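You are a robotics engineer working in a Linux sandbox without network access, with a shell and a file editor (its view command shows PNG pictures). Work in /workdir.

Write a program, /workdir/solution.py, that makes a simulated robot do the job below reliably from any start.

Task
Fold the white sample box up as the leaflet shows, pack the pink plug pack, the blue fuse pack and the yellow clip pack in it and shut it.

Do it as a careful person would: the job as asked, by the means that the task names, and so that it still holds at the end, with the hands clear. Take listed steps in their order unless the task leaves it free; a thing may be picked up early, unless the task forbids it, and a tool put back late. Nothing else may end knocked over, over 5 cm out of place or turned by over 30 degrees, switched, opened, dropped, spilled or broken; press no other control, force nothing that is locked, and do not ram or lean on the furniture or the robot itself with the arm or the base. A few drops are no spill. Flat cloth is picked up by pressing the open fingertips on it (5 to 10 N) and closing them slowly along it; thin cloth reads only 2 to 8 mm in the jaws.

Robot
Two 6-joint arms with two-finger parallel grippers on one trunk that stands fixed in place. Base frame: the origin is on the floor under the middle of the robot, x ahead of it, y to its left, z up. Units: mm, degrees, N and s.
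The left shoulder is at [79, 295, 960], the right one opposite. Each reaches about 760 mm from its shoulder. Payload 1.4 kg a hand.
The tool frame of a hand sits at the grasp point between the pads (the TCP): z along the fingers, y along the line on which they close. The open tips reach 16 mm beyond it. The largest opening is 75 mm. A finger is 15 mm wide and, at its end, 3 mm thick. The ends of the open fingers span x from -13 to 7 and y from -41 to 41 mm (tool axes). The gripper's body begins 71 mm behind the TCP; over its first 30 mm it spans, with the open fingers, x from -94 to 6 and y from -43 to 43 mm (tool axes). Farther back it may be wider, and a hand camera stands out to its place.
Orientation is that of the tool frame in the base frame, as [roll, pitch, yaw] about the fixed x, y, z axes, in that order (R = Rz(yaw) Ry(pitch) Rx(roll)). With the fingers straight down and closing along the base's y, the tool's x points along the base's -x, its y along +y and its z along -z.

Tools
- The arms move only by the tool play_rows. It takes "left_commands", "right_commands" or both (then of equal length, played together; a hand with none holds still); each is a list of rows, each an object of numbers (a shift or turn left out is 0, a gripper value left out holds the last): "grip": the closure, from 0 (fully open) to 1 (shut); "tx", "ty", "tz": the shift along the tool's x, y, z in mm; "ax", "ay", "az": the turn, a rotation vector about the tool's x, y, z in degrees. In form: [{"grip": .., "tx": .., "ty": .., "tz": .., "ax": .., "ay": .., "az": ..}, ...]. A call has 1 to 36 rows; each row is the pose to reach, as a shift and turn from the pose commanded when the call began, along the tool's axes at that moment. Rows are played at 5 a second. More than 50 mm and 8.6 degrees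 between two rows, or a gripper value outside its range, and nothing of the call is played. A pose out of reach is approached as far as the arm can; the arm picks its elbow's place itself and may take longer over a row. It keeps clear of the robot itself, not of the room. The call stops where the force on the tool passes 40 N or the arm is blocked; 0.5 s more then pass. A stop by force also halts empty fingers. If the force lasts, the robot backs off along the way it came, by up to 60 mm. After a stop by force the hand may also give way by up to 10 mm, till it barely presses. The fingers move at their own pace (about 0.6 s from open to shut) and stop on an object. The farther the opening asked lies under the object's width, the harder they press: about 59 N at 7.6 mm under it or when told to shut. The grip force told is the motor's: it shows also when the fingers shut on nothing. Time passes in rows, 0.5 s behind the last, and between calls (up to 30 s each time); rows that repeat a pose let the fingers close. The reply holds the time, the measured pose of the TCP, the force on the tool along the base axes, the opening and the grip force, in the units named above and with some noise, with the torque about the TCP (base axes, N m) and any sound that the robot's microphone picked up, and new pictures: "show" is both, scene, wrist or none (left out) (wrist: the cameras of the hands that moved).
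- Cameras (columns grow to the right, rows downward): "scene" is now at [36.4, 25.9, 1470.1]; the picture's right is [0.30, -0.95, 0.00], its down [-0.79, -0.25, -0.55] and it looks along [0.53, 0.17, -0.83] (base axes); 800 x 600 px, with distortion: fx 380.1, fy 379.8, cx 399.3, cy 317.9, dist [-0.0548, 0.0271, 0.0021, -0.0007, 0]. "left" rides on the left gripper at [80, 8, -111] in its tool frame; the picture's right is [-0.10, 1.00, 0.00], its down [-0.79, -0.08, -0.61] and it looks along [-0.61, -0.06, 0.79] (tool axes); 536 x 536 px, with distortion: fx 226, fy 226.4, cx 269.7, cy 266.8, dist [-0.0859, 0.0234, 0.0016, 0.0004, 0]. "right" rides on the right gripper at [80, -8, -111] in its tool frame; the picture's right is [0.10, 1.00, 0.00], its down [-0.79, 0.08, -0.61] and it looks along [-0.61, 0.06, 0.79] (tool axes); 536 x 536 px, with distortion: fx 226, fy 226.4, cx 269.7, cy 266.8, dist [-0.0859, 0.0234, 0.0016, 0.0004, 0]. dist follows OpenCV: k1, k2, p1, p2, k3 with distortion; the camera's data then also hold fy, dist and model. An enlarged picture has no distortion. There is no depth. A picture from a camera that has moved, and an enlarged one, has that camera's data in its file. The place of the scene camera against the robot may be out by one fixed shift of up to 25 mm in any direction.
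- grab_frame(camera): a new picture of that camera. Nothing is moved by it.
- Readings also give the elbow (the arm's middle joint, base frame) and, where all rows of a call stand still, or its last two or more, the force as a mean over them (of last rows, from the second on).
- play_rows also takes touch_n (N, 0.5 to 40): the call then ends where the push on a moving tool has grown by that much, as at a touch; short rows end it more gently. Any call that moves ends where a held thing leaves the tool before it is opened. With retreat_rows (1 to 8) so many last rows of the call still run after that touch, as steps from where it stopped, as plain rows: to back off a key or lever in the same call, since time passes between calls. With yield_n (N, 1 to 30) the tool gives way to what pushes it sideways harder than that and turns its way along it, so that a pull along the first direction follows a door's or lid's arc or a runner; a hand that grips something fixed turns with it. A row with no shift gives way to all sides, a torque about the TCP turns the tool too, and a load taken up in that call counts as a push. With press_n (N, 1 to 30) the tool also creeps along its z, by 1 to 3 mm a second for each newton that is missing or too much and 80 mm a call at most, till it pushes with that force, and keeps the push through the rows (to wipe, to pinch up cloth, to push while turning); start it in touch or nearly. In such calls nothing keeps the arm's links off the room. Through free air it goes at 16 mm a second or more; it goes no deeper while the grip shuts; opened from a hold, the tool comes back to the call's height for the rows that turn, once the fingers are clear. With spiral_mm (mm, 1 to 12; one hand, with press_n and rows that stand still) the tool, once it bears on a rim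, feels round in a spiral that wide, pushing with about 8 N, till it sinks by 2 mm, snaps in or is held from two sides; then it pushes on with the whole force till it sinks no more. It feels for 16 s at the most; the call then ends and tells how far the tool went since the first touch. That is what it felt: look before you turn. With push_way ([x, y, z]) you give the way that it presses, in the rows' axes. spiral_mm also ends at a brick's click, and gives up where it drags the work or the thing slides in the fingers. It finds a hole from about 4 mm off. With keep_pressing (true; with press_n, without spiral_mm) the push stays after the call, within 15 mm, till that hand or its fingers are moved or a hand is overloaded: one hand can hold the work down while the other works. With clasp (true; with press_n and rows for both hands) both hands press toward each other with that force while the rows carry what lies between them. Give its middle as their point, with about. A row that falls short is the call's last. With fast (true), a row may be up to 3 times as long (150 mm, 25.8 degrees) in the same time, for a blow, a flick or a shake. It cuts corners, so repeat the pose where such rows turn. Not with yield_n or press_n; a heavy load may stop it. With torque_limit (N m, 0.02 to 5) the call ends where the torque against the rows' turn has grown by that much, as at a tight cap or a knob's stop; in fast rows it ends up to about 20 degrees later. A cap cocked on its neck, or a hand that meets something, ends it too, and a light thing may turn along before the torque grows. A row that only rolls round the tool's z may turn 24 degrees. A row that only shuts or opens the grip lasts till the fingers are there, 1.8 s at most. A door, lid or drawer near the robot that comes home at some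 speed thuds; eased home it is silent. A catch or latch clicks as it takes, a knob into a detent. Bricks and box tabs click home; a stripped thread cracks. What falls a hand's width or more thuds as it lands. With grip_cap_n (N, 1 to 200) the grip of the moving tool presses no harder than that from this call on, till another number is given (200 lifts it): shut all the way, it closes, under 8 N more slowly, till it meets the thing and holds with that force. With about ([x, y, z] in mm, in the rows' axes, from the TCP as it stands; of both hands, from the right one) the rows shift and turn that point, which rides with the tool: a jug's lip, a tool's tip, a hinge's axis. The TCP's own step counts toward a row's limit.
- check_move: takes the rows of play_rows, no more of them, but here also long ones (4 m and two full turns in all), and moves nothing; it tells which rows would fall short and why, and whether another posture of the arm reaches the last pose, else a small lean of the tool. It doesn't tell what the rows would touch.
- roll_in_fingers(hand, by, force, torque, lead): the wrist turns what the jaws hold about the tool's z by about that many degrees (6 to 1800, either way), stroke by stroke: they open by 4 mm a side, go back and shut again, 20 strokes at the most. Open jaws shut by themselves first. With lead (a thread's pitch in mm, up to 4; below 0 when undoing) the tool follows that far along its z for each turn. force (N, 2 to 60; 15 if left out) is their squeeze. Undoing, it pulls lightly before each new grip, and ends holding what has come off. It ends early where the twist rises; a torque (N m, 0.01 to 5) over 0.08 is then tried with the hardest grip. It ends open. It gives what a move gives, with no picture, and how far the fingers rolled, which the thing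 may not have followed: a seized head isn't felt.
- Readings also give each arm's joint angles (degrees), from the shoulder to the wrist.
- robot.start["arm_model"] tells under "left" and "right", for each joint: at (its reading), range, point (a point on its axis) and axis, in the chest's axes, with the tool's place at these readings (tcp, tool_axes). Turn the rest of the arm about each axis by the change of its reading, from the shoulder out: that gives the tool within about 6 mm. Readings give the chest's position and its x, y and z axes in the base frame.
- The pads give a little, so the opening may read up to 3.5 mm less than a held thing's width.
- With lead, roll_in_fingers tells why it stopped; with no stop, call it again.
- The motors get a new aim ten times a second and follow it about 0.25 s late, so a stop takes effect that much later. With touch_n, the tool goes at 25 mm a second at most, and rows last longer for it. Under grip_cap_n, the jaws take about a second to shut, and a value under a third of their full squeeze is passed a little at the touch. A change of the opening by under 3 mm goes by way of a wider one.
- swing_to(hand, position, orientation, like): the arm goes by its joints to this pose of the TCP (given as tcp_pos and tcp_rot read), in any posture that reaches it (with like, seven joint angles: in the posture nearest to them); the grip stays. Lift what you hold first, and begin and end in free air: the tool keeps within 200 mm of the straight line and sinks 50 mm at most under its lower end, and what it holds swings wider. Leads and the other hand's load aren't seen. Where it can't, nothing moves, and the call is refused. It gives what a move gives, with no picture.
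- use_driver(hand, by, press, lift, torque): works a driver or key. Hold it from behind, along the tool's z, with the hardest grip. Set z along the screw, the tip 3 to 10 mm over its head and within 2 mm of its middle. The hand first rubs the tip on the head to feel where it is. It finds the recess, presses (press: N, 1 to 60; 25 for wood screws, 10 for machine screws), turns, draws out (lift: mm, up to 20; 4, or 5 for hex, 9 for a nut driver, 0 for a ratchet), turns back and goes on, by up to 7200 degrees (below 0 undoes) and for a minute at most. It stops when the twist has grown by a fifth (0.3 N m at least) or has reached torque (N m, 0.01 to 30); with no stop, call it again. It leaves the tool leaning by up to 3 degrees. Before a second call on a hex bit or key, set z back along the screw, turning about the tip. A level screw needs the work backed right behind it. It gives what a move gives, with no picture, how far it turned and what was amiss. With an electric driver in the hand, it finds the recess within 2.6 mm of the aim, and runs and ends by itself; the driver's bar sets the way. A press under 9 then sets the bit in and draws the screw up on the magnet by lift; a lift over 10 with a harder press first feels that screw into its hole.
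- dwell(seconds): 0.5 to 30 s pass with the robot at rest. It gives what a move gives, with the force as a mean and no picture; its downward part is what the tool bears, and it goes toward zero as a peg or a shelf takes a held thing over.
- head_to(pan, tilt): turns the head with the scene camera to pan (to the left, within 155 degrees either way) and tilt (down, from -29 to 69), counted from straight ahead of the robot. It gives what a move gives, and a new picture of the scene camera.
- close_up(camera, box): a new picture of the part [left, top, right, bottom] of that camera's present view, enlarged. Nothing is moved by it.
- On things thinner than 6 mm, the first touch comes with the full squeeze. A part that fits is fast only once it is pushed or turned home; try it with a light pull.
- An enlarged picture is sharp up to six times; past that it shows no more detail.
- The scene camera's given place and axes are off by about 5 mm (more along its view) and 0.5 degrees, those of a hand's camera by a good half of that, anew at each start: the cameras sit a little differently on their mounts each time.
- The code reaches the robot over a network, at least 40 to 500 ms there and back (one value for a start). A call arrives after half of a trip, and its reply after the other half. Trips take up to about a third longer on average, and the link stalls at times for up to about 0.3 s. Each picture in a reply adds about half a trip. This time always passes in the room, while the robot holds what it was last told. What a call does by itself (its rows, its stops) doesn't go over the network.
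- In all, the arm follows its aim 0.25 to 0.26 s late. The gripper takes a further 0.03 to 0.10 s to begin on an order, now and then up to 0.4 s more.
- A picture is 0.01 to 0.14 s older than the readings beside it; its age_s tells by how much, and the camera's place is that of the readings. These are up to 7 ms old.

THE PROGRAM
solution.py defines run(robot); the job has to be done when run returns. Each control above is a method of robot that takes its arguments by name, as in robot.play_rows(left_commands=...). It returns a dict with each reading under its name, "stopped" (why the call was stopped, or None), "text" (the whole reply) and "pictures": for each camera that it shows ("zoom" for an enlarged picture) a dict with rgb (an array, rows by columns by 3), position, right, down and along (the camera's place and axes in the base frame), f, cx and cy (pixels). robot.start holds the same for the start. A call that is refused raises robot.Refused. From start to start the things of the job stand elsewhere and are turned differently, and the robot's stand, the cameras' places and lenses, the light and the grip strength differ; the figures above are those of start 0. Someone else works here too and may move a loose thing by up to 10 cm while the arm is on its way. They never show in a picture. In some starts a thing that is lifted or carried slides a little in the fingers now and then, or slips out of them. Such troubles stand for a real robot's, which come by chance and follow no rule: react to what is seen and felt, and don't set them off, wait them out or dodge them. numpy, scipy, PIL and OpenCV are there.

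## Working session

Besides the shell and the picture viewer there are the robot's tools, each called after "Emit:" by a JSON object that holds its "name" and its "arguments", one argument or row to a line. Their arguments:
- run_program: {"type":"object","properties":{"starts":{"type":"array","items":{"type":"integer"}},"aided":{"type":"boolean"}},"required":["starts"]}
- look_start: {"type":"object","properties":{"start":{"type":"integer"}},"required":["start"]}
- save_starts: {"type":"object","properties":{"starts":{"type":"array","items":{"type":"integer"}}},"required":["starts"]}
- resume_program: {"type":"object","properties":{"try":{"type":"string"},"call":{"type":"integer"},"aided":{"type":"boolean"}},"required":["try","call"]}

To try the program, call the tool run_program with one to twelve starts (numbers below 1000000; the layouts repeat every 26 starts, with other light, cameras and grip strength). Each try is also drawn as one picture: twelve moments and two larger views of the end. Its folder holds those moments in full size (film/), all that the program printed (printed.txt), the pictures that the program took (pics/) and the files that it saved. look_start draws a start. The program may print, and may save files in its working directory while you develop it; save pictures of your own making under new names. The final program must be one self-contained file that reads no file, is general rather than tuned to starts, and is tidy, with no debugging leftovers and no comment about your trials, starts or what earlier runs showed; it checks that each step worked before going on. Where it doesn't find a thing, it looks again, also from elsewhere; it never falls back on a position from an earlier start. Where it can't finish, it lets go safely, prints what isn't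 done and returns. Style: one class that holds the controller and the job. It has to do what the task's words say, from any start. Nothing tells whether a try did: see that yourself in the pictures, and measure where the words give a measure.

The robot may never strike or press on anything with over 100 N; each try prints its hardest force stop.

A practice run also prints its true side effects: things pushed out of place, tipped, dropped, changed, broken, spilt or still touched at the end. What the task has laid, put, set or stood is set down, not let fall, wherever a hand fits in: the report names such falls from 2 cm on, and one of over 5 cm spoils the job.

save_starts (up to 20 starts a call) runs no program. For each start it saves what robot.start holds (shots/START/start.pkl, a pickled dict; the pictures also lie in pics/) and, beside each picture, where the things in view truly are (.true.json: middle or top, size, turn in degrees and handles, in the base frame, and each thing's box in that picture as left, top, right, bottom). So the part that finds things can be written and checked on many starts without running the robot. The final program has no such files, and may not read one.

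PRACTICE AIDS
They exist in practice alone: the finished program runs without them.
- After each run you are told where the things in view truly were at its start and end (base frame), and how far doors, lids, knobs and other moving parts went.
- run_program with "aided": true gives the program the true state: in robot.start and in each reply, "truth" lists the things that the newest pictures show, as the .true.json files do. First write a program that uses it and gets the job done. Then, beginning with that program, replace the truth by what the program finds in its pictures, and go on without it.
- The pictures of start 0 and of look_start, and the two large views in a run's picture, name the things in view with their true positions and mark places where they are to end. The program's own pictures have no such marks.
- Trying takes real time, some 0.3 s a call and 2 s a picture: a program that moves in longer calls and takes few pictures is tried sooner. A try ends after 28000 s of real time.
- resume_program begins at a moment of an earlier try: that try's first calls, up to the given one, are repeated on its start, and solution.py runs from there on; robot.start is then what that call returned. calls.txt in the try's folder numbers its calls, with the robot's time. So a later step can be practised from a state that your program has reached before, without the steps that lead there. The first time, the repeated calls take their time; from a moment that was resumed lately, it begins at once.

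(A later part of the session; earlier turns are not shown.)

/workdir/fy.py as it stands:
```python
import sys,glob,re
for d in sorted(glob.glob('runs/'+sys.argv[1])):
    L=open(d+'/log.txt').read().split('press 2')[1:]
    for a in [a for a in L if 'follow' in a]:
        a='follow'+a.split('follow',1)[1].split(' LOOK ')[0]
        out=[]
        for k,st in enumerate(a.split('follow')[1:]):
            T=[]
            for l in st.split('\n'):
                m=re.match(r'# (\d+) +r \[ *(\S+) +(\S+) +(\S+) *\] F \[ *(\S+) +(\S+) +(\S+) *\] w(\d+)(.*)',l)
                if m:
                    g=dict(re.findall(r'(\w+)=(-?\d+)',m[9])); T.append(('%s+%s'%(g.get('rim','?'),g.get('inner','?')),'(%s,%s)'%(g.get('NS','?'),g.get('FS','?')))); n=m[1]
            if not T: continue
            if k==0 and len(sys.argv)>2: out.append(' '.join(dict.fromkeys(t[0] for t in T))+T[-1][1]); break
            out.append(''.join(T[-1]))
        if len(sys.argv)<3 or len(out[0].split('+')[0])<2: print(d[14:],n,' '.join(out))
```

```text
truly, parts that move: white sample box left side turns from 90 (shut) to 0 (open) degrees: -0 at the start, -0 to 132.9 on the way, 88.9 at the end; white sample box left front ear turns from 90 (shut) to 0 (open) degrees: -0 at the start, -0 to 144.2 on the way, 89.5 at the end; white sample box left back ear turns from 90 (shut) to 0 (open) degrees: 0 at the start, 0 to 157 on the way, 89.4 at the end; white sample box front wall turns from 90 (shut) to 0 (open) degrees: -0 at the start, -0 to 91.5 on the way, 89.4 at the end; white sample box wall top turns from 90 (shut) to 0 (open) degrees: -0 at the start, -0 to 97.2 on the way, 82.4 at the end; white sample box inner wall turns from 90 (shut) to 0 (open) degrees: 0 at the start, 0 to 110 on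 the way, 97.6 at the end; white sample box back wall turns from 90 (shut) to 0 (open) degrees: -0 at the start, -0.4 to 90.6 on the way, 87 at the end; white sample box left lid wing turns from 90 (shut) to 0 (open) degrees: 0 at the start, 0 to 165.9 on the way, 98.6 at the end
Broke an attempt off: something was in the right hand's way
The box is folded, packed and shut.

start 58: the program ran to its end; ended at 2007 s after 801 calls; force stops 0; side effects: none; picture: runs/076_start58/film.png
truly, at the start (base frame, mm): white sample box middle [481.0, 126.0, 751.0], turned -21.0 degrees; pink plug pack middle [459.0, -168.0, 759.0], turned -96.0 degrees; white sample box inside top [482.0, 128.0, 753.0], turned -21.0 degrees; blue fuse pack middle [565.0, -115.0, 759.0], turned -118.0 degrees; yellow clip pack middle [398.0, -67.0, 759.0], turned 91.0 degrees; blue trial plug middle [455.0, -265.0, 794.0], turned -90.0 degrees; white sample box left front ear middle [364.0, 80.0, 751.0], turned to -0.0 degrees (shut 90.0, open 0.0); white sample box left side middle [394.0, 160.0, 751.0], turned to -0.0 degrees (shut 90.0, open 0.0); red trial plug middle [455.0, -330.0, 794.0], turned -90.0 degrees; white sample box front wall middle [451.0, 48.0, 751.0], turned to -0.0 degrees (shut 90.0, open 0.0); white sample box wall top middle [443.0, 25.0, 751.0], turned to -0.0 degrees (shut 90.0, open 0.0); white sample box inner wall middle [434.0, 2.0, 751.0], turned to 0.0 degrees (shut 90.0, open 0.0); white sample box left back ear middle [424.0, 237.0, 751.0], turned to 0.0 degrees (shut 90.0, open 0.0); white twin adaptor middle [557.0, -300.0, 786.0], turned -90.0 degrees; white sample box back wall middle [511.0, 204.0, 751.0], turned to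 -0.0 degrees (shut 90.0, open 0.0); white sample box right front ear middle [538.0, 13.0, 751.0], turned to -0.0 degrees (shut 90.0, open 0.0)
truly, at the end (base frame, mm): white sample box middle [461.0, 134.0, 751.0], turned 0.0 degrees; pink plug pack middle [459.0, -168.0, 759.0], turned -96.0 degrees; white sample box inside top [461.0, 136.0, 753.0], turned 0.0 degrees; blue fuse pack middle [565.0, -115.0, 759.0], turned -118.0 degrees; yellow clip pack middle [398.0, -67.0, 759.0], turned 91.0 degrees; white sample box left lid wing middle [380.0, 299.0, 752.0], turned to 0.0 degrees (shut 90.0, open 0.0); white sample box lid flap middle [463.0, 369.0, 752.0], turned to 0.0 degrees (shut 90.0, open 0.0); orange pilot light middle [440.0, -490.0, 789.0], turned -90.0 degrees; white sample box lid middle [462.0, 296.0, 752.0], turned to -0.2 degrees (shut 90.0, open 0.0); red trial plug middle [455.0, -330.0, 794.0], turned -90.0 degrees; white sample box left back ear middle [410.0, 191.0, 778.0], turned to 93.9 degrees (shut 90.0, open 0.0); white sample box back wall middle [462.0, 218.0, 752.0], turned to 0.1 degrees (shut 90.0, open 0.0); blue trial plug middle [455.0, -265.0, 794.0], turned -90.0 degrees; white sample box right lid wing middle [545.0, 298.0, 752.0], turned to 0.1 degrees (shut 90.0, open 0.0); white sample box left side middle [385.0, 135.0, 773.0], turned to 77.9 degrees (shut 90.0, open 0.0); white sample box right back ear middle [513.0, 191.0, 777.0], turned to 93.8 degrees (shut 90.0, open 0.0)
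truly, parts that move: white sample box left front ear turns from 90 (shut) to 0 (open) degrees: -0 at the start, -0 to 132.9 on the way, 78.3 at the end; white sample box left side turns from 90 (shut) to 0 (open) degrees: -0 at the start, -0 to 131 on the way, 77.9 at the end; white sample box front wall turns from 90 (shut) to 0 (open) degrees: -0 at the start, -0.3 to 91.2 on the way, 52.7 at the end; white sample box wall top turns from 90 (shut) to 0 (open) degrees: -0 at the start, -0 to 107.6 on the way, 63.8 at the end; white sample box inner wall turns from 90 (shut) to 0 (open) degrees: 0 at the start, 0 to 49.6 on the way, 23.6 at the end; white sample box left back ear turns from 90 (shut) to 0 (open) degrees: 0 at the start, 0 to 158.6 on the way, 93.9 at the end; white sample box back wall turns from 90 (shut) to 0 (open) degrees: -0 at the start, -0.1 to 0.3 on the way, 0.1 at the end; white sample box right front ear turns from 90 (shut) to 0 (open) degrees: -0 at the start, -1.3 to 133 on the way, 79.7 at the end
Broke an attempt off: the box has moved
Broke an attempt off: the left hand was stopped
Broke an attempt off: the left hand was stopped
Broke an attempt off: something was in the right hand's way
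Broke an attempt off: something was in the right hand's way
Broke an attempt off: something was in the right hand's way
Broke an attempt off: something was in the right hand's way
Broke an attempt off: something was in the right hand's way
Broke an attempt off: something was in the right hand's way
Broke an attempt off: something was in the right hand's way
Broke an attempt off: something was in the right hand's way
FRONT FAILED
Stopped: the box's front wall would not lock. Not done: locking the front wall, folding the lid's wings and flap, packing, shutting the box.

start 59: the program ran to its end; ended at 1621 s after 713 calls; force stops 1, the hardest at 40 N; side effects: none; picture: runs/076_start59/film.png
truly, at the start (base frame, mm): white sample box middle [458.0, 43.0, 751.0], turned -5.0 degrees; pink plug pack middle [357.0, -225.0, 759.0], turned -95.0 degrees; white sample box inside top [458.0, 44.0, 753.0], turned -5.0 degrees; blue fuse pack middle [452.0, -289.0, 759.0], turned 8.0 degrees; yellow clip pack middle [484.0, -187.0, 759.0], turned -68.0 degrees; blue trial plug middle [405.0, -365.0, 794.0], turned -90.0 degrees; white sample box left front ear middle [358.0, -35.0, 751.0], turned to -0.0 degrees (shut 90.0, open 0.0); white sample box left side middle [365.0, 50.0, 751.0], turned to -0.0 degrees (shut 90.0, open 0.0); red trial plug middle [405.0, -430.0, 794.0], turned -90.0 degrees; white sample box left back ear middle [372.0, 133.0, 751.0], turned to 0.0 degrees (shut 90.0, open 0.0); white sample box front wall middle [451.0, -40.0, 751.0], turned to -0.0 degrees (shut 90.0, open 0.0); white twin adaptor middle [507.0, -400.0, 786.0], turned -90.0 degrees; white sample box wall top middle [449.0, -65.0, 751.0],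 turned to -0.0 degrees (shut 90.0, open 0.0); white sample box inner wall middle [447.0, -90.0, 751.0], turned to 0.0 degrees (shut 90.0, open 0.0); white sample box back wall middle [465.0, 126.0, 751.0], turned to -0.0 degrees (shut 90.0, open 0.0); white sample box left lid wing middle [389.0, 213.0, 751.0], turned to 0.0 degrees (shut 90.0, open 0.0)
truly, at the end (base frame, mm): white sample box middle [450.0, 49.0, 751.0], turned 2.0 degrees; white sample box inside top [450.0, 51.0, 753.0], turned 2.0 degrees; red trial plug middle [405.0, -430.0, 794.0], turned -90.0 degrees; blue trial plug middle [405.0, -365.0, 794.0], turned -90.0 degrees; orange pilot light middle [390.0, -590.0, 789.0], turned -90.0 degrees; white twin adaptor middle [507.0, -400.0, 786.0], turned -90.0 degrees; pin fit test work board middle [460.0, -590.0, 765.0], turned -90.0 degrees; white sample box left back ear middle [401.0, 106.0, 773.0], turned to 89.6 degrees (shut 90.0, open 0.0); pin fit tester middle [508.0, -590.0, 780.0], turned -90.0 degrees; white sample box back wall middle [448.0, 112.0, 773.0], turned to 87.4 degrees (shut 90.0, open 0.0); white sample box left lid wing middle [386.0, 52.0, 776.0], turned to 100.0 degrees (shut 90.0, open 0.0); white sample box lid middle [450.0, 56.0, 791.0], turned to 96.0 degrees (shut 90.0, open 0.0); white sample box left side middle [379.0, 47.0, 773.0], turned to 89.8 degrees (shut 90.0, open 0.0)
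truly, parts that move: white sample box left front ear turns from 90 (shut) to 0 (open) degrees: -0 at the start, -0.2 to 140.7 on the way, 89.5 at the end; white sample box left side turns from 90 (shut) to 0 (open) degrees: -0 at the start, -0 to 133.5 on the way, 89.8 at the end; white sample box left back ear turns from 90 (shut) to 0 (open) degrees: 0 at the start, -0.2 to 158.5 on the way, 89.6 at the end; white sample box front wall turns from 90 (shut) to 0 (open) degrees: -0 at the start, -0 to 90.6 on the way, 89.4 at the end; white sample box wall top turns from 90 (shut) to 0 (open) degrees: -0 at the start, -0.6 to 96.6 on the way, 82.6 at the end; white sample box inner wall turns from 90 (shut) to 0 (open) degrees: 0 at the start, 0 to 109.7 on the way, 96.7 at the end; white sample box back wall turns from 90 (shut) to 0 (open) degrees: -0 at the start, -0.2 to 90.7 on the way, 87.4 at the end; white sample box left lid wing turns from 90 (shut) to 0 (open) degrees: 0 at the start, 0 to 168.3 on the way, 100 at the end
Broke an attempt off: the left hand was stopped
Broke an attempt off: the right hand was stopped
Broke an attempt off: the pink plug pack is not where it was
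The box is folded, packed and shut.

start 60: the program ran to its end; ended at 2105 s after 1003 calls; force stops 1, the hardest at 40 N; side effects: none; picture: runs/076_start60/film.png
truly, at the start (base frame, mm): white sample box middle [410.0, 37.0, 751.0], turned -18.0 degrees; pink plug pack middle [364.0, -270.0, 759.0], turned -65.0 degrees; white sample box inside top [410.0, 39.0, 753.0], turned -18.0 degrees; blue fuse pack middle [294.0, -146.0, 759.0], turned 89.0 degrees; yellow clip pack middle [444.0, -238.0, 759.0], turned -104.0 degrees; blue trial plug middle [355.0, -365.0, 794.0], turned -90.0 degrees; white sample box left front ear middle [295.0, -16.0, 751.0], turned to -0.0 degrees (shut 90.0, open 0.0); white sample box left side middle [321.0, 66.0, 751.0], turned to -0.0 degrees (shut 90.0, open 0.0); red trial plug middle [355.0, -430.0, 794.0], turned -90.0 degrees; white sample box front wall middle [385.0, -42.0, 751.0], turned to -0.0 degrees (shut 90.0, open 0.0); white sample box wall top middle [377.0, -66.0, 751.0], turned to -0.0 degrees (shut 90.0, open 0.0); white sample box left back ear middle [346.0, 144.0, 751.0], turned to 0.0 degrees (shut 90.0, open 0.0); white sample box inner wall middle [370.0, -89.0, 751.0], turned to 0.0 degrees (shut 90.0, open 0.0); white twin adaptor middle [457.0, -400.0, 786.0], turned -90.0 degrees; white sample box back wall middle [435.0, 117.0, 751.0], turned to -0.0 degrees (shut 90.0, open 0.0); white sample box right front ear middle [473.0, -72.0, 751.0], turned to -0.0 degrees (shut 90.0, open 0.0)
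truly, at the end (base frame, mm): white sample box middle [393.0, 59.0, 751.0], turned -15.0 degrees; pink plug pack middle [364.0, -270.0, 759.0], turned -65.0 degrees; white sample box inside top [393.0, 61.0, 753.0], turned -15.0 degrees; blue fuse pack middle [294.0, -146.0, 759.0], turned 89.0 degrees; yellow clip pack middle [444.0, -238.0, 759.0], turned -104.0 degrees; red trial plug middle [355.0, -430.0, 794.0], turned -90.0 degrees; blue trial plug middle [355.0, -365.0, 794.0], turned -90.0 degrees; orange pilot light middle [340.0, -590.0, 789.0], turned -90.0 degrees; white sample box left lid wing middle [355.0, 239.0, 752.0], turned to 0.0 degrees (shut 90.0, open 0.0); white sample box lid flap middle [453.0, 286.0, 752.0], turned to 0.0 degrees (shut 90.0, open 0.0); white twin adaptor middle [457.0, -400.0, 786.0], turned -90.0 degrees; white sample box lid middle [434.0, 215.0, 752.0], turned to -0.1 degrees (shut 90.0, open 0.0); pin fit test work board middle [410.0, -590.0, 765.0], turned -90.0 degrees; white sample box left back ear middle [358.0, 126.0, 776.0], turned to 94.9 degrees (shut 90.0, open 0.0); pin fit tester middle [458.0, -590.0, 780.0], turned -90.0 degrees; white sample box back wall middle [414.0, 140.0, 752.0], turned to 0.1 degrees (shut 90.0, open 0.0)
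truly, parts that move: white sample box left front ear turns from 90 (shut) to 0 (open) degrees: -0 at the start, -2.9 to 143.7 on the way, 84.8 at the end; white sample box left side turns from 90 (shut) to 0 (open) degrees: -0 at the start, -0 to 135.7 on the way, 80.9 at the end; white sample box front wall turns from 90 (shut) to 0 (open) degrees: -0 at the start, -0.1 to 90.7 on the way, 12.9 at the end; white sample box wall top turns from 90 (shut) to 0 (open) degrees: -0 at the start, -0 to 61.3 on the way, 28.2 at the end; white sample box left back ear turns from 90 (shut) to 0 (open) degrees: 0 at the start, -2.8 to 160.3 on the way, 94.9 at the end; white sample box inner wall turns from 90 (shut) to 0 (open) degrees: 0 at the start, 0 to 129.6 on the way, 66.7 at the end; white sample box back wall turns from 90 (shut) to 0 (open) degrees: -0 at the start, -0 to 0.8 on the way, 0.1 at the end; white sample box right front ear turns from 90 (shut) to 0 (open) degrees: -0 at the start, -0.1 to 146.4 on the way, 86.6 at the end
Broke an attempt off: the left hand was stopped
Broke an attempt off: the left hand was stopped
Broke an attempt off: the right hand was stopped
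Broke an attempt off: something was in the right hand's way
Broke an attempt off: something was in the right hand's way
FRONT FAILED
Stopped: the box's front wall would not lock. Not done: locking the front wall, folding the lid's wings and flap, packing, shutting the box.

start 61: the program ran to its end; ended at 1555 s after 779 calls; force stops 0; side effects: none; picture: runs/076_start61/film.png
truly, at the start (base frame, mm): white sample box middle [549.0, 150.0, 751.0], turned 26.0 degrees; pink plug pack middle [502.0, -50.0, 759.0], turned -83.0 degrees; white sample box inside top [548.0, 152.0, 753.0], turned 26.0 degrees; blue fuse pack middle [547.0, -133.0, 759.0], turned -83.0 degrees; yellow clip pack middle [610.0, -67.0, 759.0], turned -86.0 degrees; white sample box left lid wing middle [403.0, 261.0, 751.0], turned to 0.0 degrees (shut 90.0, open 0.0); white sample box left back ear middle [429.0, 184.0, 751.0], turned to 0.0 degrees (shut 90.0, open 0.0); blue trial plug middle [505.0, -215.0, 794.0], turned -90.0 degrees; white sample box lid middle [478.0, 295.0, 751.0], turned to -0.0 degrees (shut 90.0, open 0.0); white sample box left side middle [465.0, 109.0, 751.0], turned to -0.0 degrees (shut 90.0, open 0.0); red trial plug middle [505.0, -280.0, 794.0], turned -90.0 degrees; white sample box back wall middle [512.0, 225.0, 751.0], turned to -0.0 degrees (shut 90.0, open 0.0); white sample box lid flap middle [446.0, 361.0, 751.0], turned to 0.0 degrees (shut 90.0, open 0.0); white sample box left front ear middle [502.0, 33.0, 751.0], turned to -0.0 degrees (shut 90.0, open 0.0); white sample box right lid wing middle [552.0, 334.0, 751.0], turned to 0.0 degrees (shut 90.0, open 0.0); white sample box right back ear middle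 [596.0, 265.0, 751.0], turned to 0.0 degrees (shut 90.0, open 0.0)
truly, at the end (base frame, mm): white sample box middle [469.0, 101.0, 751.0], turned 13.0 degrees; white sample box inside top [468.0, 102.0, 753.0], turned 13.0 degrees; orange pilot light middle [490.0, -440.0, 789.0], turned -90.0 degrees; white sample box left back ear middle [409.0, 146.0, 773.0], turned to 90.5 degrees (shut 90.0, open 0.0); white sample box back wall middle [454.0, 162.0, 773.0], turned to 87.3 degrees (shut 90.0, open 0.0); red trial plug middle [505.0, -280.0, 794.0], turned -90.0 degrees; white sample box lid middle [467.0, 107.0, 793.0], turned to 94.1 degrees (shut 90.0, open 0.0); white sample box left lid wing middle [403.0, 90.0, 777.0], turned to 91.9 degrees (shut 90.0, open 0.0); white sample box left side middle [399.0, 84.0, 773.0], turned to 89.4 degrees (shut 90.0, open 0.0); blue trial plug middle [505.0, -215.0, 794.0], turned -90.0 degrees; pin fit test work board middle [560.0, -440.0, 765.0], turned -90.0 degrees; white sample box right side middle [538.0, 117.0, 773.0], turned to 89.4 degrees (shut 90.0, open 0.0); white sample box wall top middle [482.0, 44.0, 795.0], turned to 85.0 degrees (shut 90.0, open 0.0); pin fit tester middle [608.0, -440.0, 780.0], turned -90.0 degrees; white sample box left front ear middle [438.0, 34.0, 773.0], turned to 89.5 degrees (shut 90.0, open 0.0); white sample box inner wall middle [481.0, 47.0, 774.0], turned to 94.0 degrees (shut 90.0, open 0.0)
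truly, parts that move: white sample box left lid wing turns from 90 (shut) to 0 (open) degrees: 0 at the start, 0 to 155.7 on the way, 91.9 at the end; white sample box left back ear turns from 90 (shut) to 0 (open) degrees: 0 at the start, -1.6 to 158.7 on the way, 90.5 at the end; white sample box lid turns from 90 (shut) to 0 (open) degrees: -0 at the start, -0.2 to 94.1 on the way, 94.1 at the end; white sample box left side turns from 90 (shut) to 0 (open) degrees: -0 at the start, -0 to 135.1 on the way, 89.4 at the end; white sample box back wall turns from 90 (shut) to 0 (open) degrees: -0 at the start, -0.2 to 90.7 on the way, 87.3 at the end; white sample box lid flap turns from 90 (shut) to 0 (open) degrees: 0 at the start, 0 to 98.4 on the way, 85.4 at the end; white sample box left front ear turns from 90 (shut) to 0 (open) degrees: -0 at the start, -1.7 to 153.5 on the way, 89.5 at the end; white sample box right lid wing turns from 90 (shut) to 0 (open) degrees: 0 at the start, 0 to 158.9 on the way, 94.2 at the end
Broke an attempt off: the right hand was stopped
Broke an attempt off: the right hand was stopped
The box is folded, packed and shut.

start 62: the program ran to its end; ended at 1380 s after 686 calls; force stops 0; side effects: none; picture: runs/076_start62/film.png
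truly, at the start (base frame, mm): white sample box middle [374.0, 131.0, 751.0], turned -8.0 degrees; pink plug pack middle [344.0, -105.0, 759.0], turned 23.0 degrees; white sample box inside top [374.0, 133.0, 753.0], turned -8.0 degrees; blue fuse pack middle [415.0, -102.0, 759.0], turned -88.0 degrees; yellow clip pack middle [480.0, -74.0, 759.0], turned -93.0 degrees; white sample box left front ear middle [271.0, 59.0, 751.0], turned to -0.0 degrees (shut 90.0, open 0.0); white sample box left side middle [282.0, 143.0, 751.0], turned to -0.0 degrees (shut 90.0, open 0.0); white sample box front wall middle [363.0, 49.0, 751.0], turned to -0.0 degrees (shut 90.0, open 0.0); blue trial plug middle [355.0, -215.0, 794.0], turned -90.0 degrees; white sample box wall top middle [360.0, 24.0, 751.0], turned to -0.0 degrees (shut 90.0, open 0.0); white sample box inner wall middle [357.0, 0.0, 751.0], turned to 0.0 degrees (shut 90.0, open 0.0); red trial plug middle [355.0, -280.0, 794.0], turned -90.0 degrees; white sample box left back ear middle [293.0, 225.0, 751.0], turned to 0.0 degrees (shut 90.0, open 0.0); white sample box back wall middle [385.0, 214.0, 751.0], turned to -0.0 degrees (shut 90.0, open 0.0); white sample box right front ear middle [455.0, 34.0, 751.0], turned to -0.0 degrees (shut 90.0, open 0.0); white sample box right side middle [467.0, 119.0, 751.0], turned to -0.0 degrees (shut 90.0, open 0.0)
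truly, at the end (base frame, mm): white sample box middle [337.0, 129.0, 751.0], turned -3.0 degrees; white sample box inside top [337.0, 131.0, 753.0], turned -3.0 degrees; orange pilot light middle [340.0, -440.0, 789.0], turned -90.0 degrees; red trial plug middle [355.0, -280.0, 794.0], turned -90.0 degrees; pin fit test work board middle [410.0, -440.0, 765.0], turned -90.0 degrees; pin fit tester middle [458.0, -440.0, 780.0], turned -90.0 degrees; blue trial plug middle [355.0, -215.0, 794.0], turned -90.0 degrees; white sample box back wall middle [340.0, 192.0, 773.0], turned to 87.2 degrees (shut 90.0, open 0.0); white sample box left back ear middle [292.0, 190.0, 773.0], turned to 89.3 degrees (shut 90.0, open 0.0); white sample box lid middle [337.0, 136.0, 793.0], turned to 93.9 degrees (shut 90.0, open 0.0); white twin adaptor middle [457.0, -250.0, 786.0], turned -90.0 degrees; white sample box left lid wing middle [273.0, 137.0, 778.0], turned to 99.0 degrees (shut 90.0, open 0.0); white sample box left side middle [265.0, 132.0, 773.0], turned to 89.3 degrees (shut 90.0, open 0.0); white sample box right side middle [409.0, 126.0, 773.0], turned to 89.3 degrees (shut 90.0, open 0.0); white sample box wall top middle [334.0, 71.0, 795.0], turned to 86.6 degrees (shut 90.0, open 0.0); white sample box lid flap middle [335.0, 79.0, 775.0], turned to 85.6 degrees (shut 90.0, open 0.0)
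truly, parts that move: white sample box left front ear turns from 90 (shut) to 0 (open) degrees: -0 at the start, -0 to 140.4 on the way, 89.5 at the end; white sample box left side turns from 90 (shut) to 0 (open) degrees: -0 at the start, -0 to 130.7 on the way, 89.3 at the end; white sample box front wall turns from 90 (shut) to 0 (open) degrees: -0 at the start, -0.1 to 90.6 on the way, 89.3 at the end; white sample box wall top turns from 90 (shut) to 0 (open) degrees: -0 at the start, -0.4 to 97.9 on the way, 86.6 at the end; white sample box inner wall turns from 90 (shut) to 0 (open) degrees: 0 at the start, 0 to 110 on the way, 92.4 at the end; white sample box left back ear turns from 90 (shut) to 0 (open) degrees: 0 at the start, 0 to 159.4 on the way, 89.3 at the end; white sample box back wall turns from 90 (shut) to 0 (open) degrees: -0 at the start, -0.2 to 90.7 on the way, 87.2 at the end; white sample box right front ear turns from 90 (shut) to 0 (open) degrees: -0 at the start, -0 to 140.5 on the way, 89.5 at the end
Broke an attempt off: the left hand was stopped
Broke an attempt off: something was in the right hand's way
The box is folded, packed and shut.

start 64: the program ran to its end; ended at 2030 s after 991 calls; force stops 0; side effects: none; picture: runs/076_start64/film.png
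truly, at the start (base frame, mm): white sample box middle [499.0, 137.0, 751.0], turned 1.0 degrees; pink plug pack middle [416.0, -23.0, 759.0], turned -77.0 degrees; white sample box inside top [499.0, 139.0, 753.0], turned 1.0 degrees; blue fuse pack middle [489.0, -88.0, 759.0], turned 92.0 degrees; yellow clip pack middle [420.0, -135.0, 759.0], turned 91.0 degrees; white sample box left side middle [406.0, 136.0, 751.0], turned to -0.0 degrees (shut 90.0, open 0.0); white sample box left front ear middle [407.0, 51.0, 751.0], turned to -0.0 degrees (shut 90.0, open 0.0); white sample box left back ear middle [405.0, 219.0, 751.0], turned to 0.0 degrees (shut 90.0, open 0.0); orange pilot light middle [440.0, -440.0, 789.0], turned -90.0 degrees; white sample box front wall middle [500.0, 54.0, 751.0], turned to -0.0 degrees (shut 90.0, open 0.0); white sample box wall top middle [501.0, 29.0, 751.0], turned to -0.0 degrees (shut 90.0, open 0.0); white sample box left lid wing middle [414.0, 300.0, 751.0], turned to 0.0 degrees (shut 90.0, open 0.0); white sample box back wall middle [498.0, 221.0, 751.0], turned to -0.0 degrees (shut 90.0, open 0.0); white sample box inner wall middle [501.0, 5.0, 751.0], turned to 0.0 degrees (shut 90.0, open 0.0); white sample box lid middle [497.0, 299.0, 751.0], turned to -0.0 degrees (shut 90.0, open 0.0); red trial plug middle [455.0, -280.0, 794.0], turned -90.0 degrees
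truly, at the end (base frame, mm): white sample box middle [468.0, 125.0, 751.0], turned 21.0 degrees; pink plug pack middle [432.0, 138.0, 762.0], turned 23.0 degrees; orange pilot light middle [440.0, -440.0, 789.0], turned -90.0 degrees; red trial plug middle [455.0, -280.0, 794.0], turned -90.0 degrees; white sample box back wall middle [445.0, 184.0, 773.0], turned to 87.0 degrees (shut 90.0, open 0.0); white sample box left back ear middle [402.0, 163.0, 773.0], turned to 89.3 degrees (shut 90.0, open 0.0); white sample box lid middle [465.0, 132.0, 795.0], turned to 92.5 degrees (shut 90.0, open 0.0); pin fit test work board middle [510.0, -440.0, 765.0], turned -90.0 degrees; blue trial plug middle [455.0, -215.0, 794.0], turned -90.0 degrees; white sample box left lid wing middle [405.0, 105.0, 779.0], turned to 95.5 degrees (shut 90.0, open 0.0); white sample box left side middle [401.0, 99.0, 773.0], turned to 89.0 degrees (shut 90.0, open 0.0); pin fit tester middle [558.0, -440.0, 780.0], turned -90.0 degrees; white sample box right side middle [535.0, 151.0, 773.0], turned to 89.0 degrees (shut 90.0, open 0.0); white sample box wall top middle [489.0, 70.0, 795.0], turned to 82.5 degrees (shut 90.0, open 0.0); white sample box lid flap middle [486.0, 78.0, 778.0], turned to 86.5 degrees (shut 90.0, open 0.0); white twin adaptor middle [557.0, -250.0, 786.0], turned -90.0 degrees
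truly, parts that move: white sample box left side turns from 90 (shut) to 0 (open) degrees: -0 at the start, -0 to 133.8 on the way, 89 at the end; white sample box left front ear turns from 90 (shut) to 0 (open) degrees: -0 at the start, -1 to 144.5 on the way, 89.5 at the end; white sample box left back ear turns from 90 (shut) to 0 (open) degrees: 0 at the start, -1 to 160.7 on the way, 89.3 at the end; white sample box front wall turns from 90 (shut) to 0 (open) degrees: -0 at the start, -0.1 to 91.1 on the way, 89.4 at the end; white sample box wall top turns from 90 (shut) to 0 (open) degrees: -0 at the start, -0 to 100.8 on the way, 82.5 at the end; white sample box left lid wing turns from 90 (shut) to 0 (open) degrees: 0 at the start, 0 to 161.1 on the way, 95.5 at the end; white sample box back wall turns from 90 (shut) to 0 (open) degrees: -0 at the start, -0.2 to 90.8 on the way, 87 at the end; white sample box inner wall turns from 90 (shut) to 0 (open) degrees: 0 at the start, 0 to 110.3 on the way, 96.8 at the end
Broke an attempt off: the left hand was stopped
Broke an attempt off: the left hand was stopped
Broke an attempt off: something was in the right hand's way
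Broke an attempt off: the yellow clip pack is not where it was
The box is folded, packed and shut.
```

```bash
cd /workdir; cat /tmp/vt6.out | cut -c1-150; python3 fy.py '076_*' | cut -c1-200; grep 'MISREAD\|ASTRAY' runs/076_*/log.txt | sed 's/runs.076_start//; s/.log.txt:#//; s/ASTRAY Astray//; s/  */ /g' | paste - - - 
```

```text
075_start26 458 ['rim', 'front'] new [63. 47.] old [113.  89.] true [56. 46.] c0.28
075_start27 385 ['rim', 'front'] new [77. 91.] old [77. 91.] true [89. 89.] c0.44
075_start28 372 ['rim', 'front'] new [60. 90.] old [66. 90.] true [90. 90.] c0.35
075_start28 425 ['rim', 'front'] new [66. 90.] old [66. 90.] true [90. 89.] c0.40
075_start28 785 ['lid', 'back'] new [97. 91.] old [99. 95.] true [95. 87.] c-0.10
075_start28 801 ['lid', 'back'] new [95. 90.] old [100.  94.] true [96. 87.] c0.38
075_start29 519 ['rim', 'front'] new [63. 91.] old [63. 91.] true [90. 89.] c0.36
075_start29 881 ['lid', 'back'] new [98. 88.] old [88. 95.] true [96. 87.] c0.48
075_start31 348 ['rim', 'front'] new [80. 88.] old [83. 93.] true [90. 89.] c0.42
075_start32 486 ['rim', 'front'] new [81. 90.] old [89. 92.] true [90. 90.] c0.38
075_start32 534 ['rim', 'front'] new [82. 88.] old [84. 89.] true [90. 89.] c0.41
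075_start33 446 ['rim', 'front'] new [57. 56.] old [51. 58.] true [62. 52.] c0.34
075_start33 588 ['rim', 'front'] new [76. 90.] old [66. 90.] true [90. 89.] c0.39
075_start33 926 ['lid', 'back'] new [91. 88.] old [107.  88.] true [95. 87.] c0.44
075_start34 360 ['rim', 'front'] new [59. 52.] old [113.  92.] true [60. 52.] c0.17
075_start34 591 ['rim', 'front'] new [68. 90.] old [68. 91.] true [90. 89.] c0.36
075_start35 338 ['rim', 'front'] new [56. 54.] old [56. 54.] true [61. 52.] c0.10
075_start35 427 ['rim', 'front'] new [52. 91.] old [84. 91.] true [90. 90.] c0.34
075_start35 492 ['rim', 'front'] new [85. 91.] old [66. 91.] true [90. 89.] c0.31
075_start35 547 ['rim', 'front'] new [66. 91.] old [60. 91.] true [90. 89.] c0.34
075_start37 690 ['lid', 'back'] new [98. 89.] old [91. 89.] true [96. 87.] c0.54
075_start38 374 ['rim', 'front'] new [80. 91.] old [80. 91.] true [90. 89.] c0.29
329 bad new/old [12 16] mean [1.16, 1.24] c pct [0.27, 0.36, 0.5]
52 358 70+35(92,92) 96+57(90,90) 70+105(88,88) 81+99(89,89) 80+98(89,89) 92+88(89,89)
53 369 70+11(92,88) 97+56(90,90) 70+108(88,88) 84+97(89,89) 83+96(89,89) 84+96(89,89)
54 379 70+39(92,91) 94+61(90,90) 70+108(88,88) 84+97(89,89) 83+96(89,89) 90+89(89,89)
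55 362 71+19(92,89) 97+59(90,90) 78+101(88,88) 79+101(88,88) 80+99(88,88) 81+98(89,89)
56 372 68+47(92,90) 96+61(90,90) 70+108(88,88) 80+100(89,89) 80+99(89,89) 80+99(89,89)
57 257 10+15(92,90) 15+15(86,86)
57 386 68+30(92,92) 96+61(90,90) 70+108(88,88) 80+100(88,88) 80+99(88,88) 80+99(89,89)
58 401 15+7(92,90) 39+7(86,86)
58 456 24+7(92,89) 60+7(85,85)
58 509 44+7(92,90) 93+7(90,90)
58 563 102+12(92,90) 107+11(91,91)
58 620 103+12(92,92) 87+25(90,90)
58 677 100+15(92,91) 84+30(90,90)
58 736 98+18(92,91) 84+32(91,92)
58 793 96+20(92,91) 70+50(90,90)
59 375 70+31(92,88) 96+61(90,90) 76+103(88,88) 84+97(89,89) 83+96(89,89) 83+96(89,89)
60 313 24+101(92,90) 19+128(86,86) 22+117(86,86)
60 431 23+111(92,91) 39+123(87,87) 40+117(87,87) 61+118(88,88) 34+75(81,79) 31+75(81,79)
60 495 34+80(92,90) 32+74(81,92)
60 591 35+81(92,88) 33+75(81,78) 33+75(81,78) 33+75(81,92) 28+67(81,79) 28+67(81,79)
60 687 34+79(92,90) 32+75(81,78) 32+75(81,78) 32+75(81,92) 28+67(81,79) 28+67(81,79)
60 785 34+78(92,89) 33+76(81,79) 33+76(81,79) 33+76(81,92) 28+67(81,79) 28+67(81,79)
60 887 34+77(92,90) 33+76(81,79) 33+76(81,78) 33+76(81,92) 29+68(81,79) 29+68(81,79)
60 996 35+80(92,88) 32+75(81,79) 30+71(81,78) 30+71(81,92) 28+67(81,79) 28+67(81,79)
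61 384 73+15(92,88) 93+62(89,89) 78+101(88,88) 83+97(89,89) 83+96(89,89) 86+93(89,89)
62 351 71+33(92,92) 96+59(90,90) 70+108(88,88) 80+100(88,88) 80+99(89,88) 89+90(89,89)
64 337 69+21(92,92) 98+31(90,90)
64 399 100+18(92,91) 99+17(91,90)
64 499 74+24(92,90) 97+61(90,90) 73+90(88,88) 74+97(88,88) 55+58(84,84) 56+58(84,85)
64 604 72+75(92,90) 79+100(88,88) 80+99(88,89) 82+99(89,89) 81+98(89,89) 82+97(89,89)
53 221 the left hand was stopped	53 240 the right hand was stopped	54 247 the right hand was stopped
55 213 the right hand was stopped	55 222 the right hand was stopped	57 257 something was in the right hand's way
58 183 the box has moved	58 303 the left hand was stopped	58 312 the left hand was stopped
58 401 something was in the right hand's way	58 456 something was in the right hand's way	58 509 something was in the right hand's way
58 563 something was in the right hand's way	58 620 something was in the right hand's way	58 677 something was in the right hand's way
58 736 something was in the right hand's way	58 793 something was in the right hand's way	59 43 the left hand was stopped
59 215 the right hand was stopped	59 466 the pink plug pack is not where it was	60 52 the left hand was stopped
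60 194 the left hand was stopped	60 204 the right hand was stopped	60 313 something was in the right hand's way
60 495 something was in the right hand's way	61 238 the right hand was stopped	61 247 the right hand was stopped
62 175 the left hand was stopped	62 218 something was in the right hand's way	64 235 the left hand was stopped
64 339 the left hand was stopped	64 399 something was in the right hand's way	64 744 the yellow clip pack is not where it was
```

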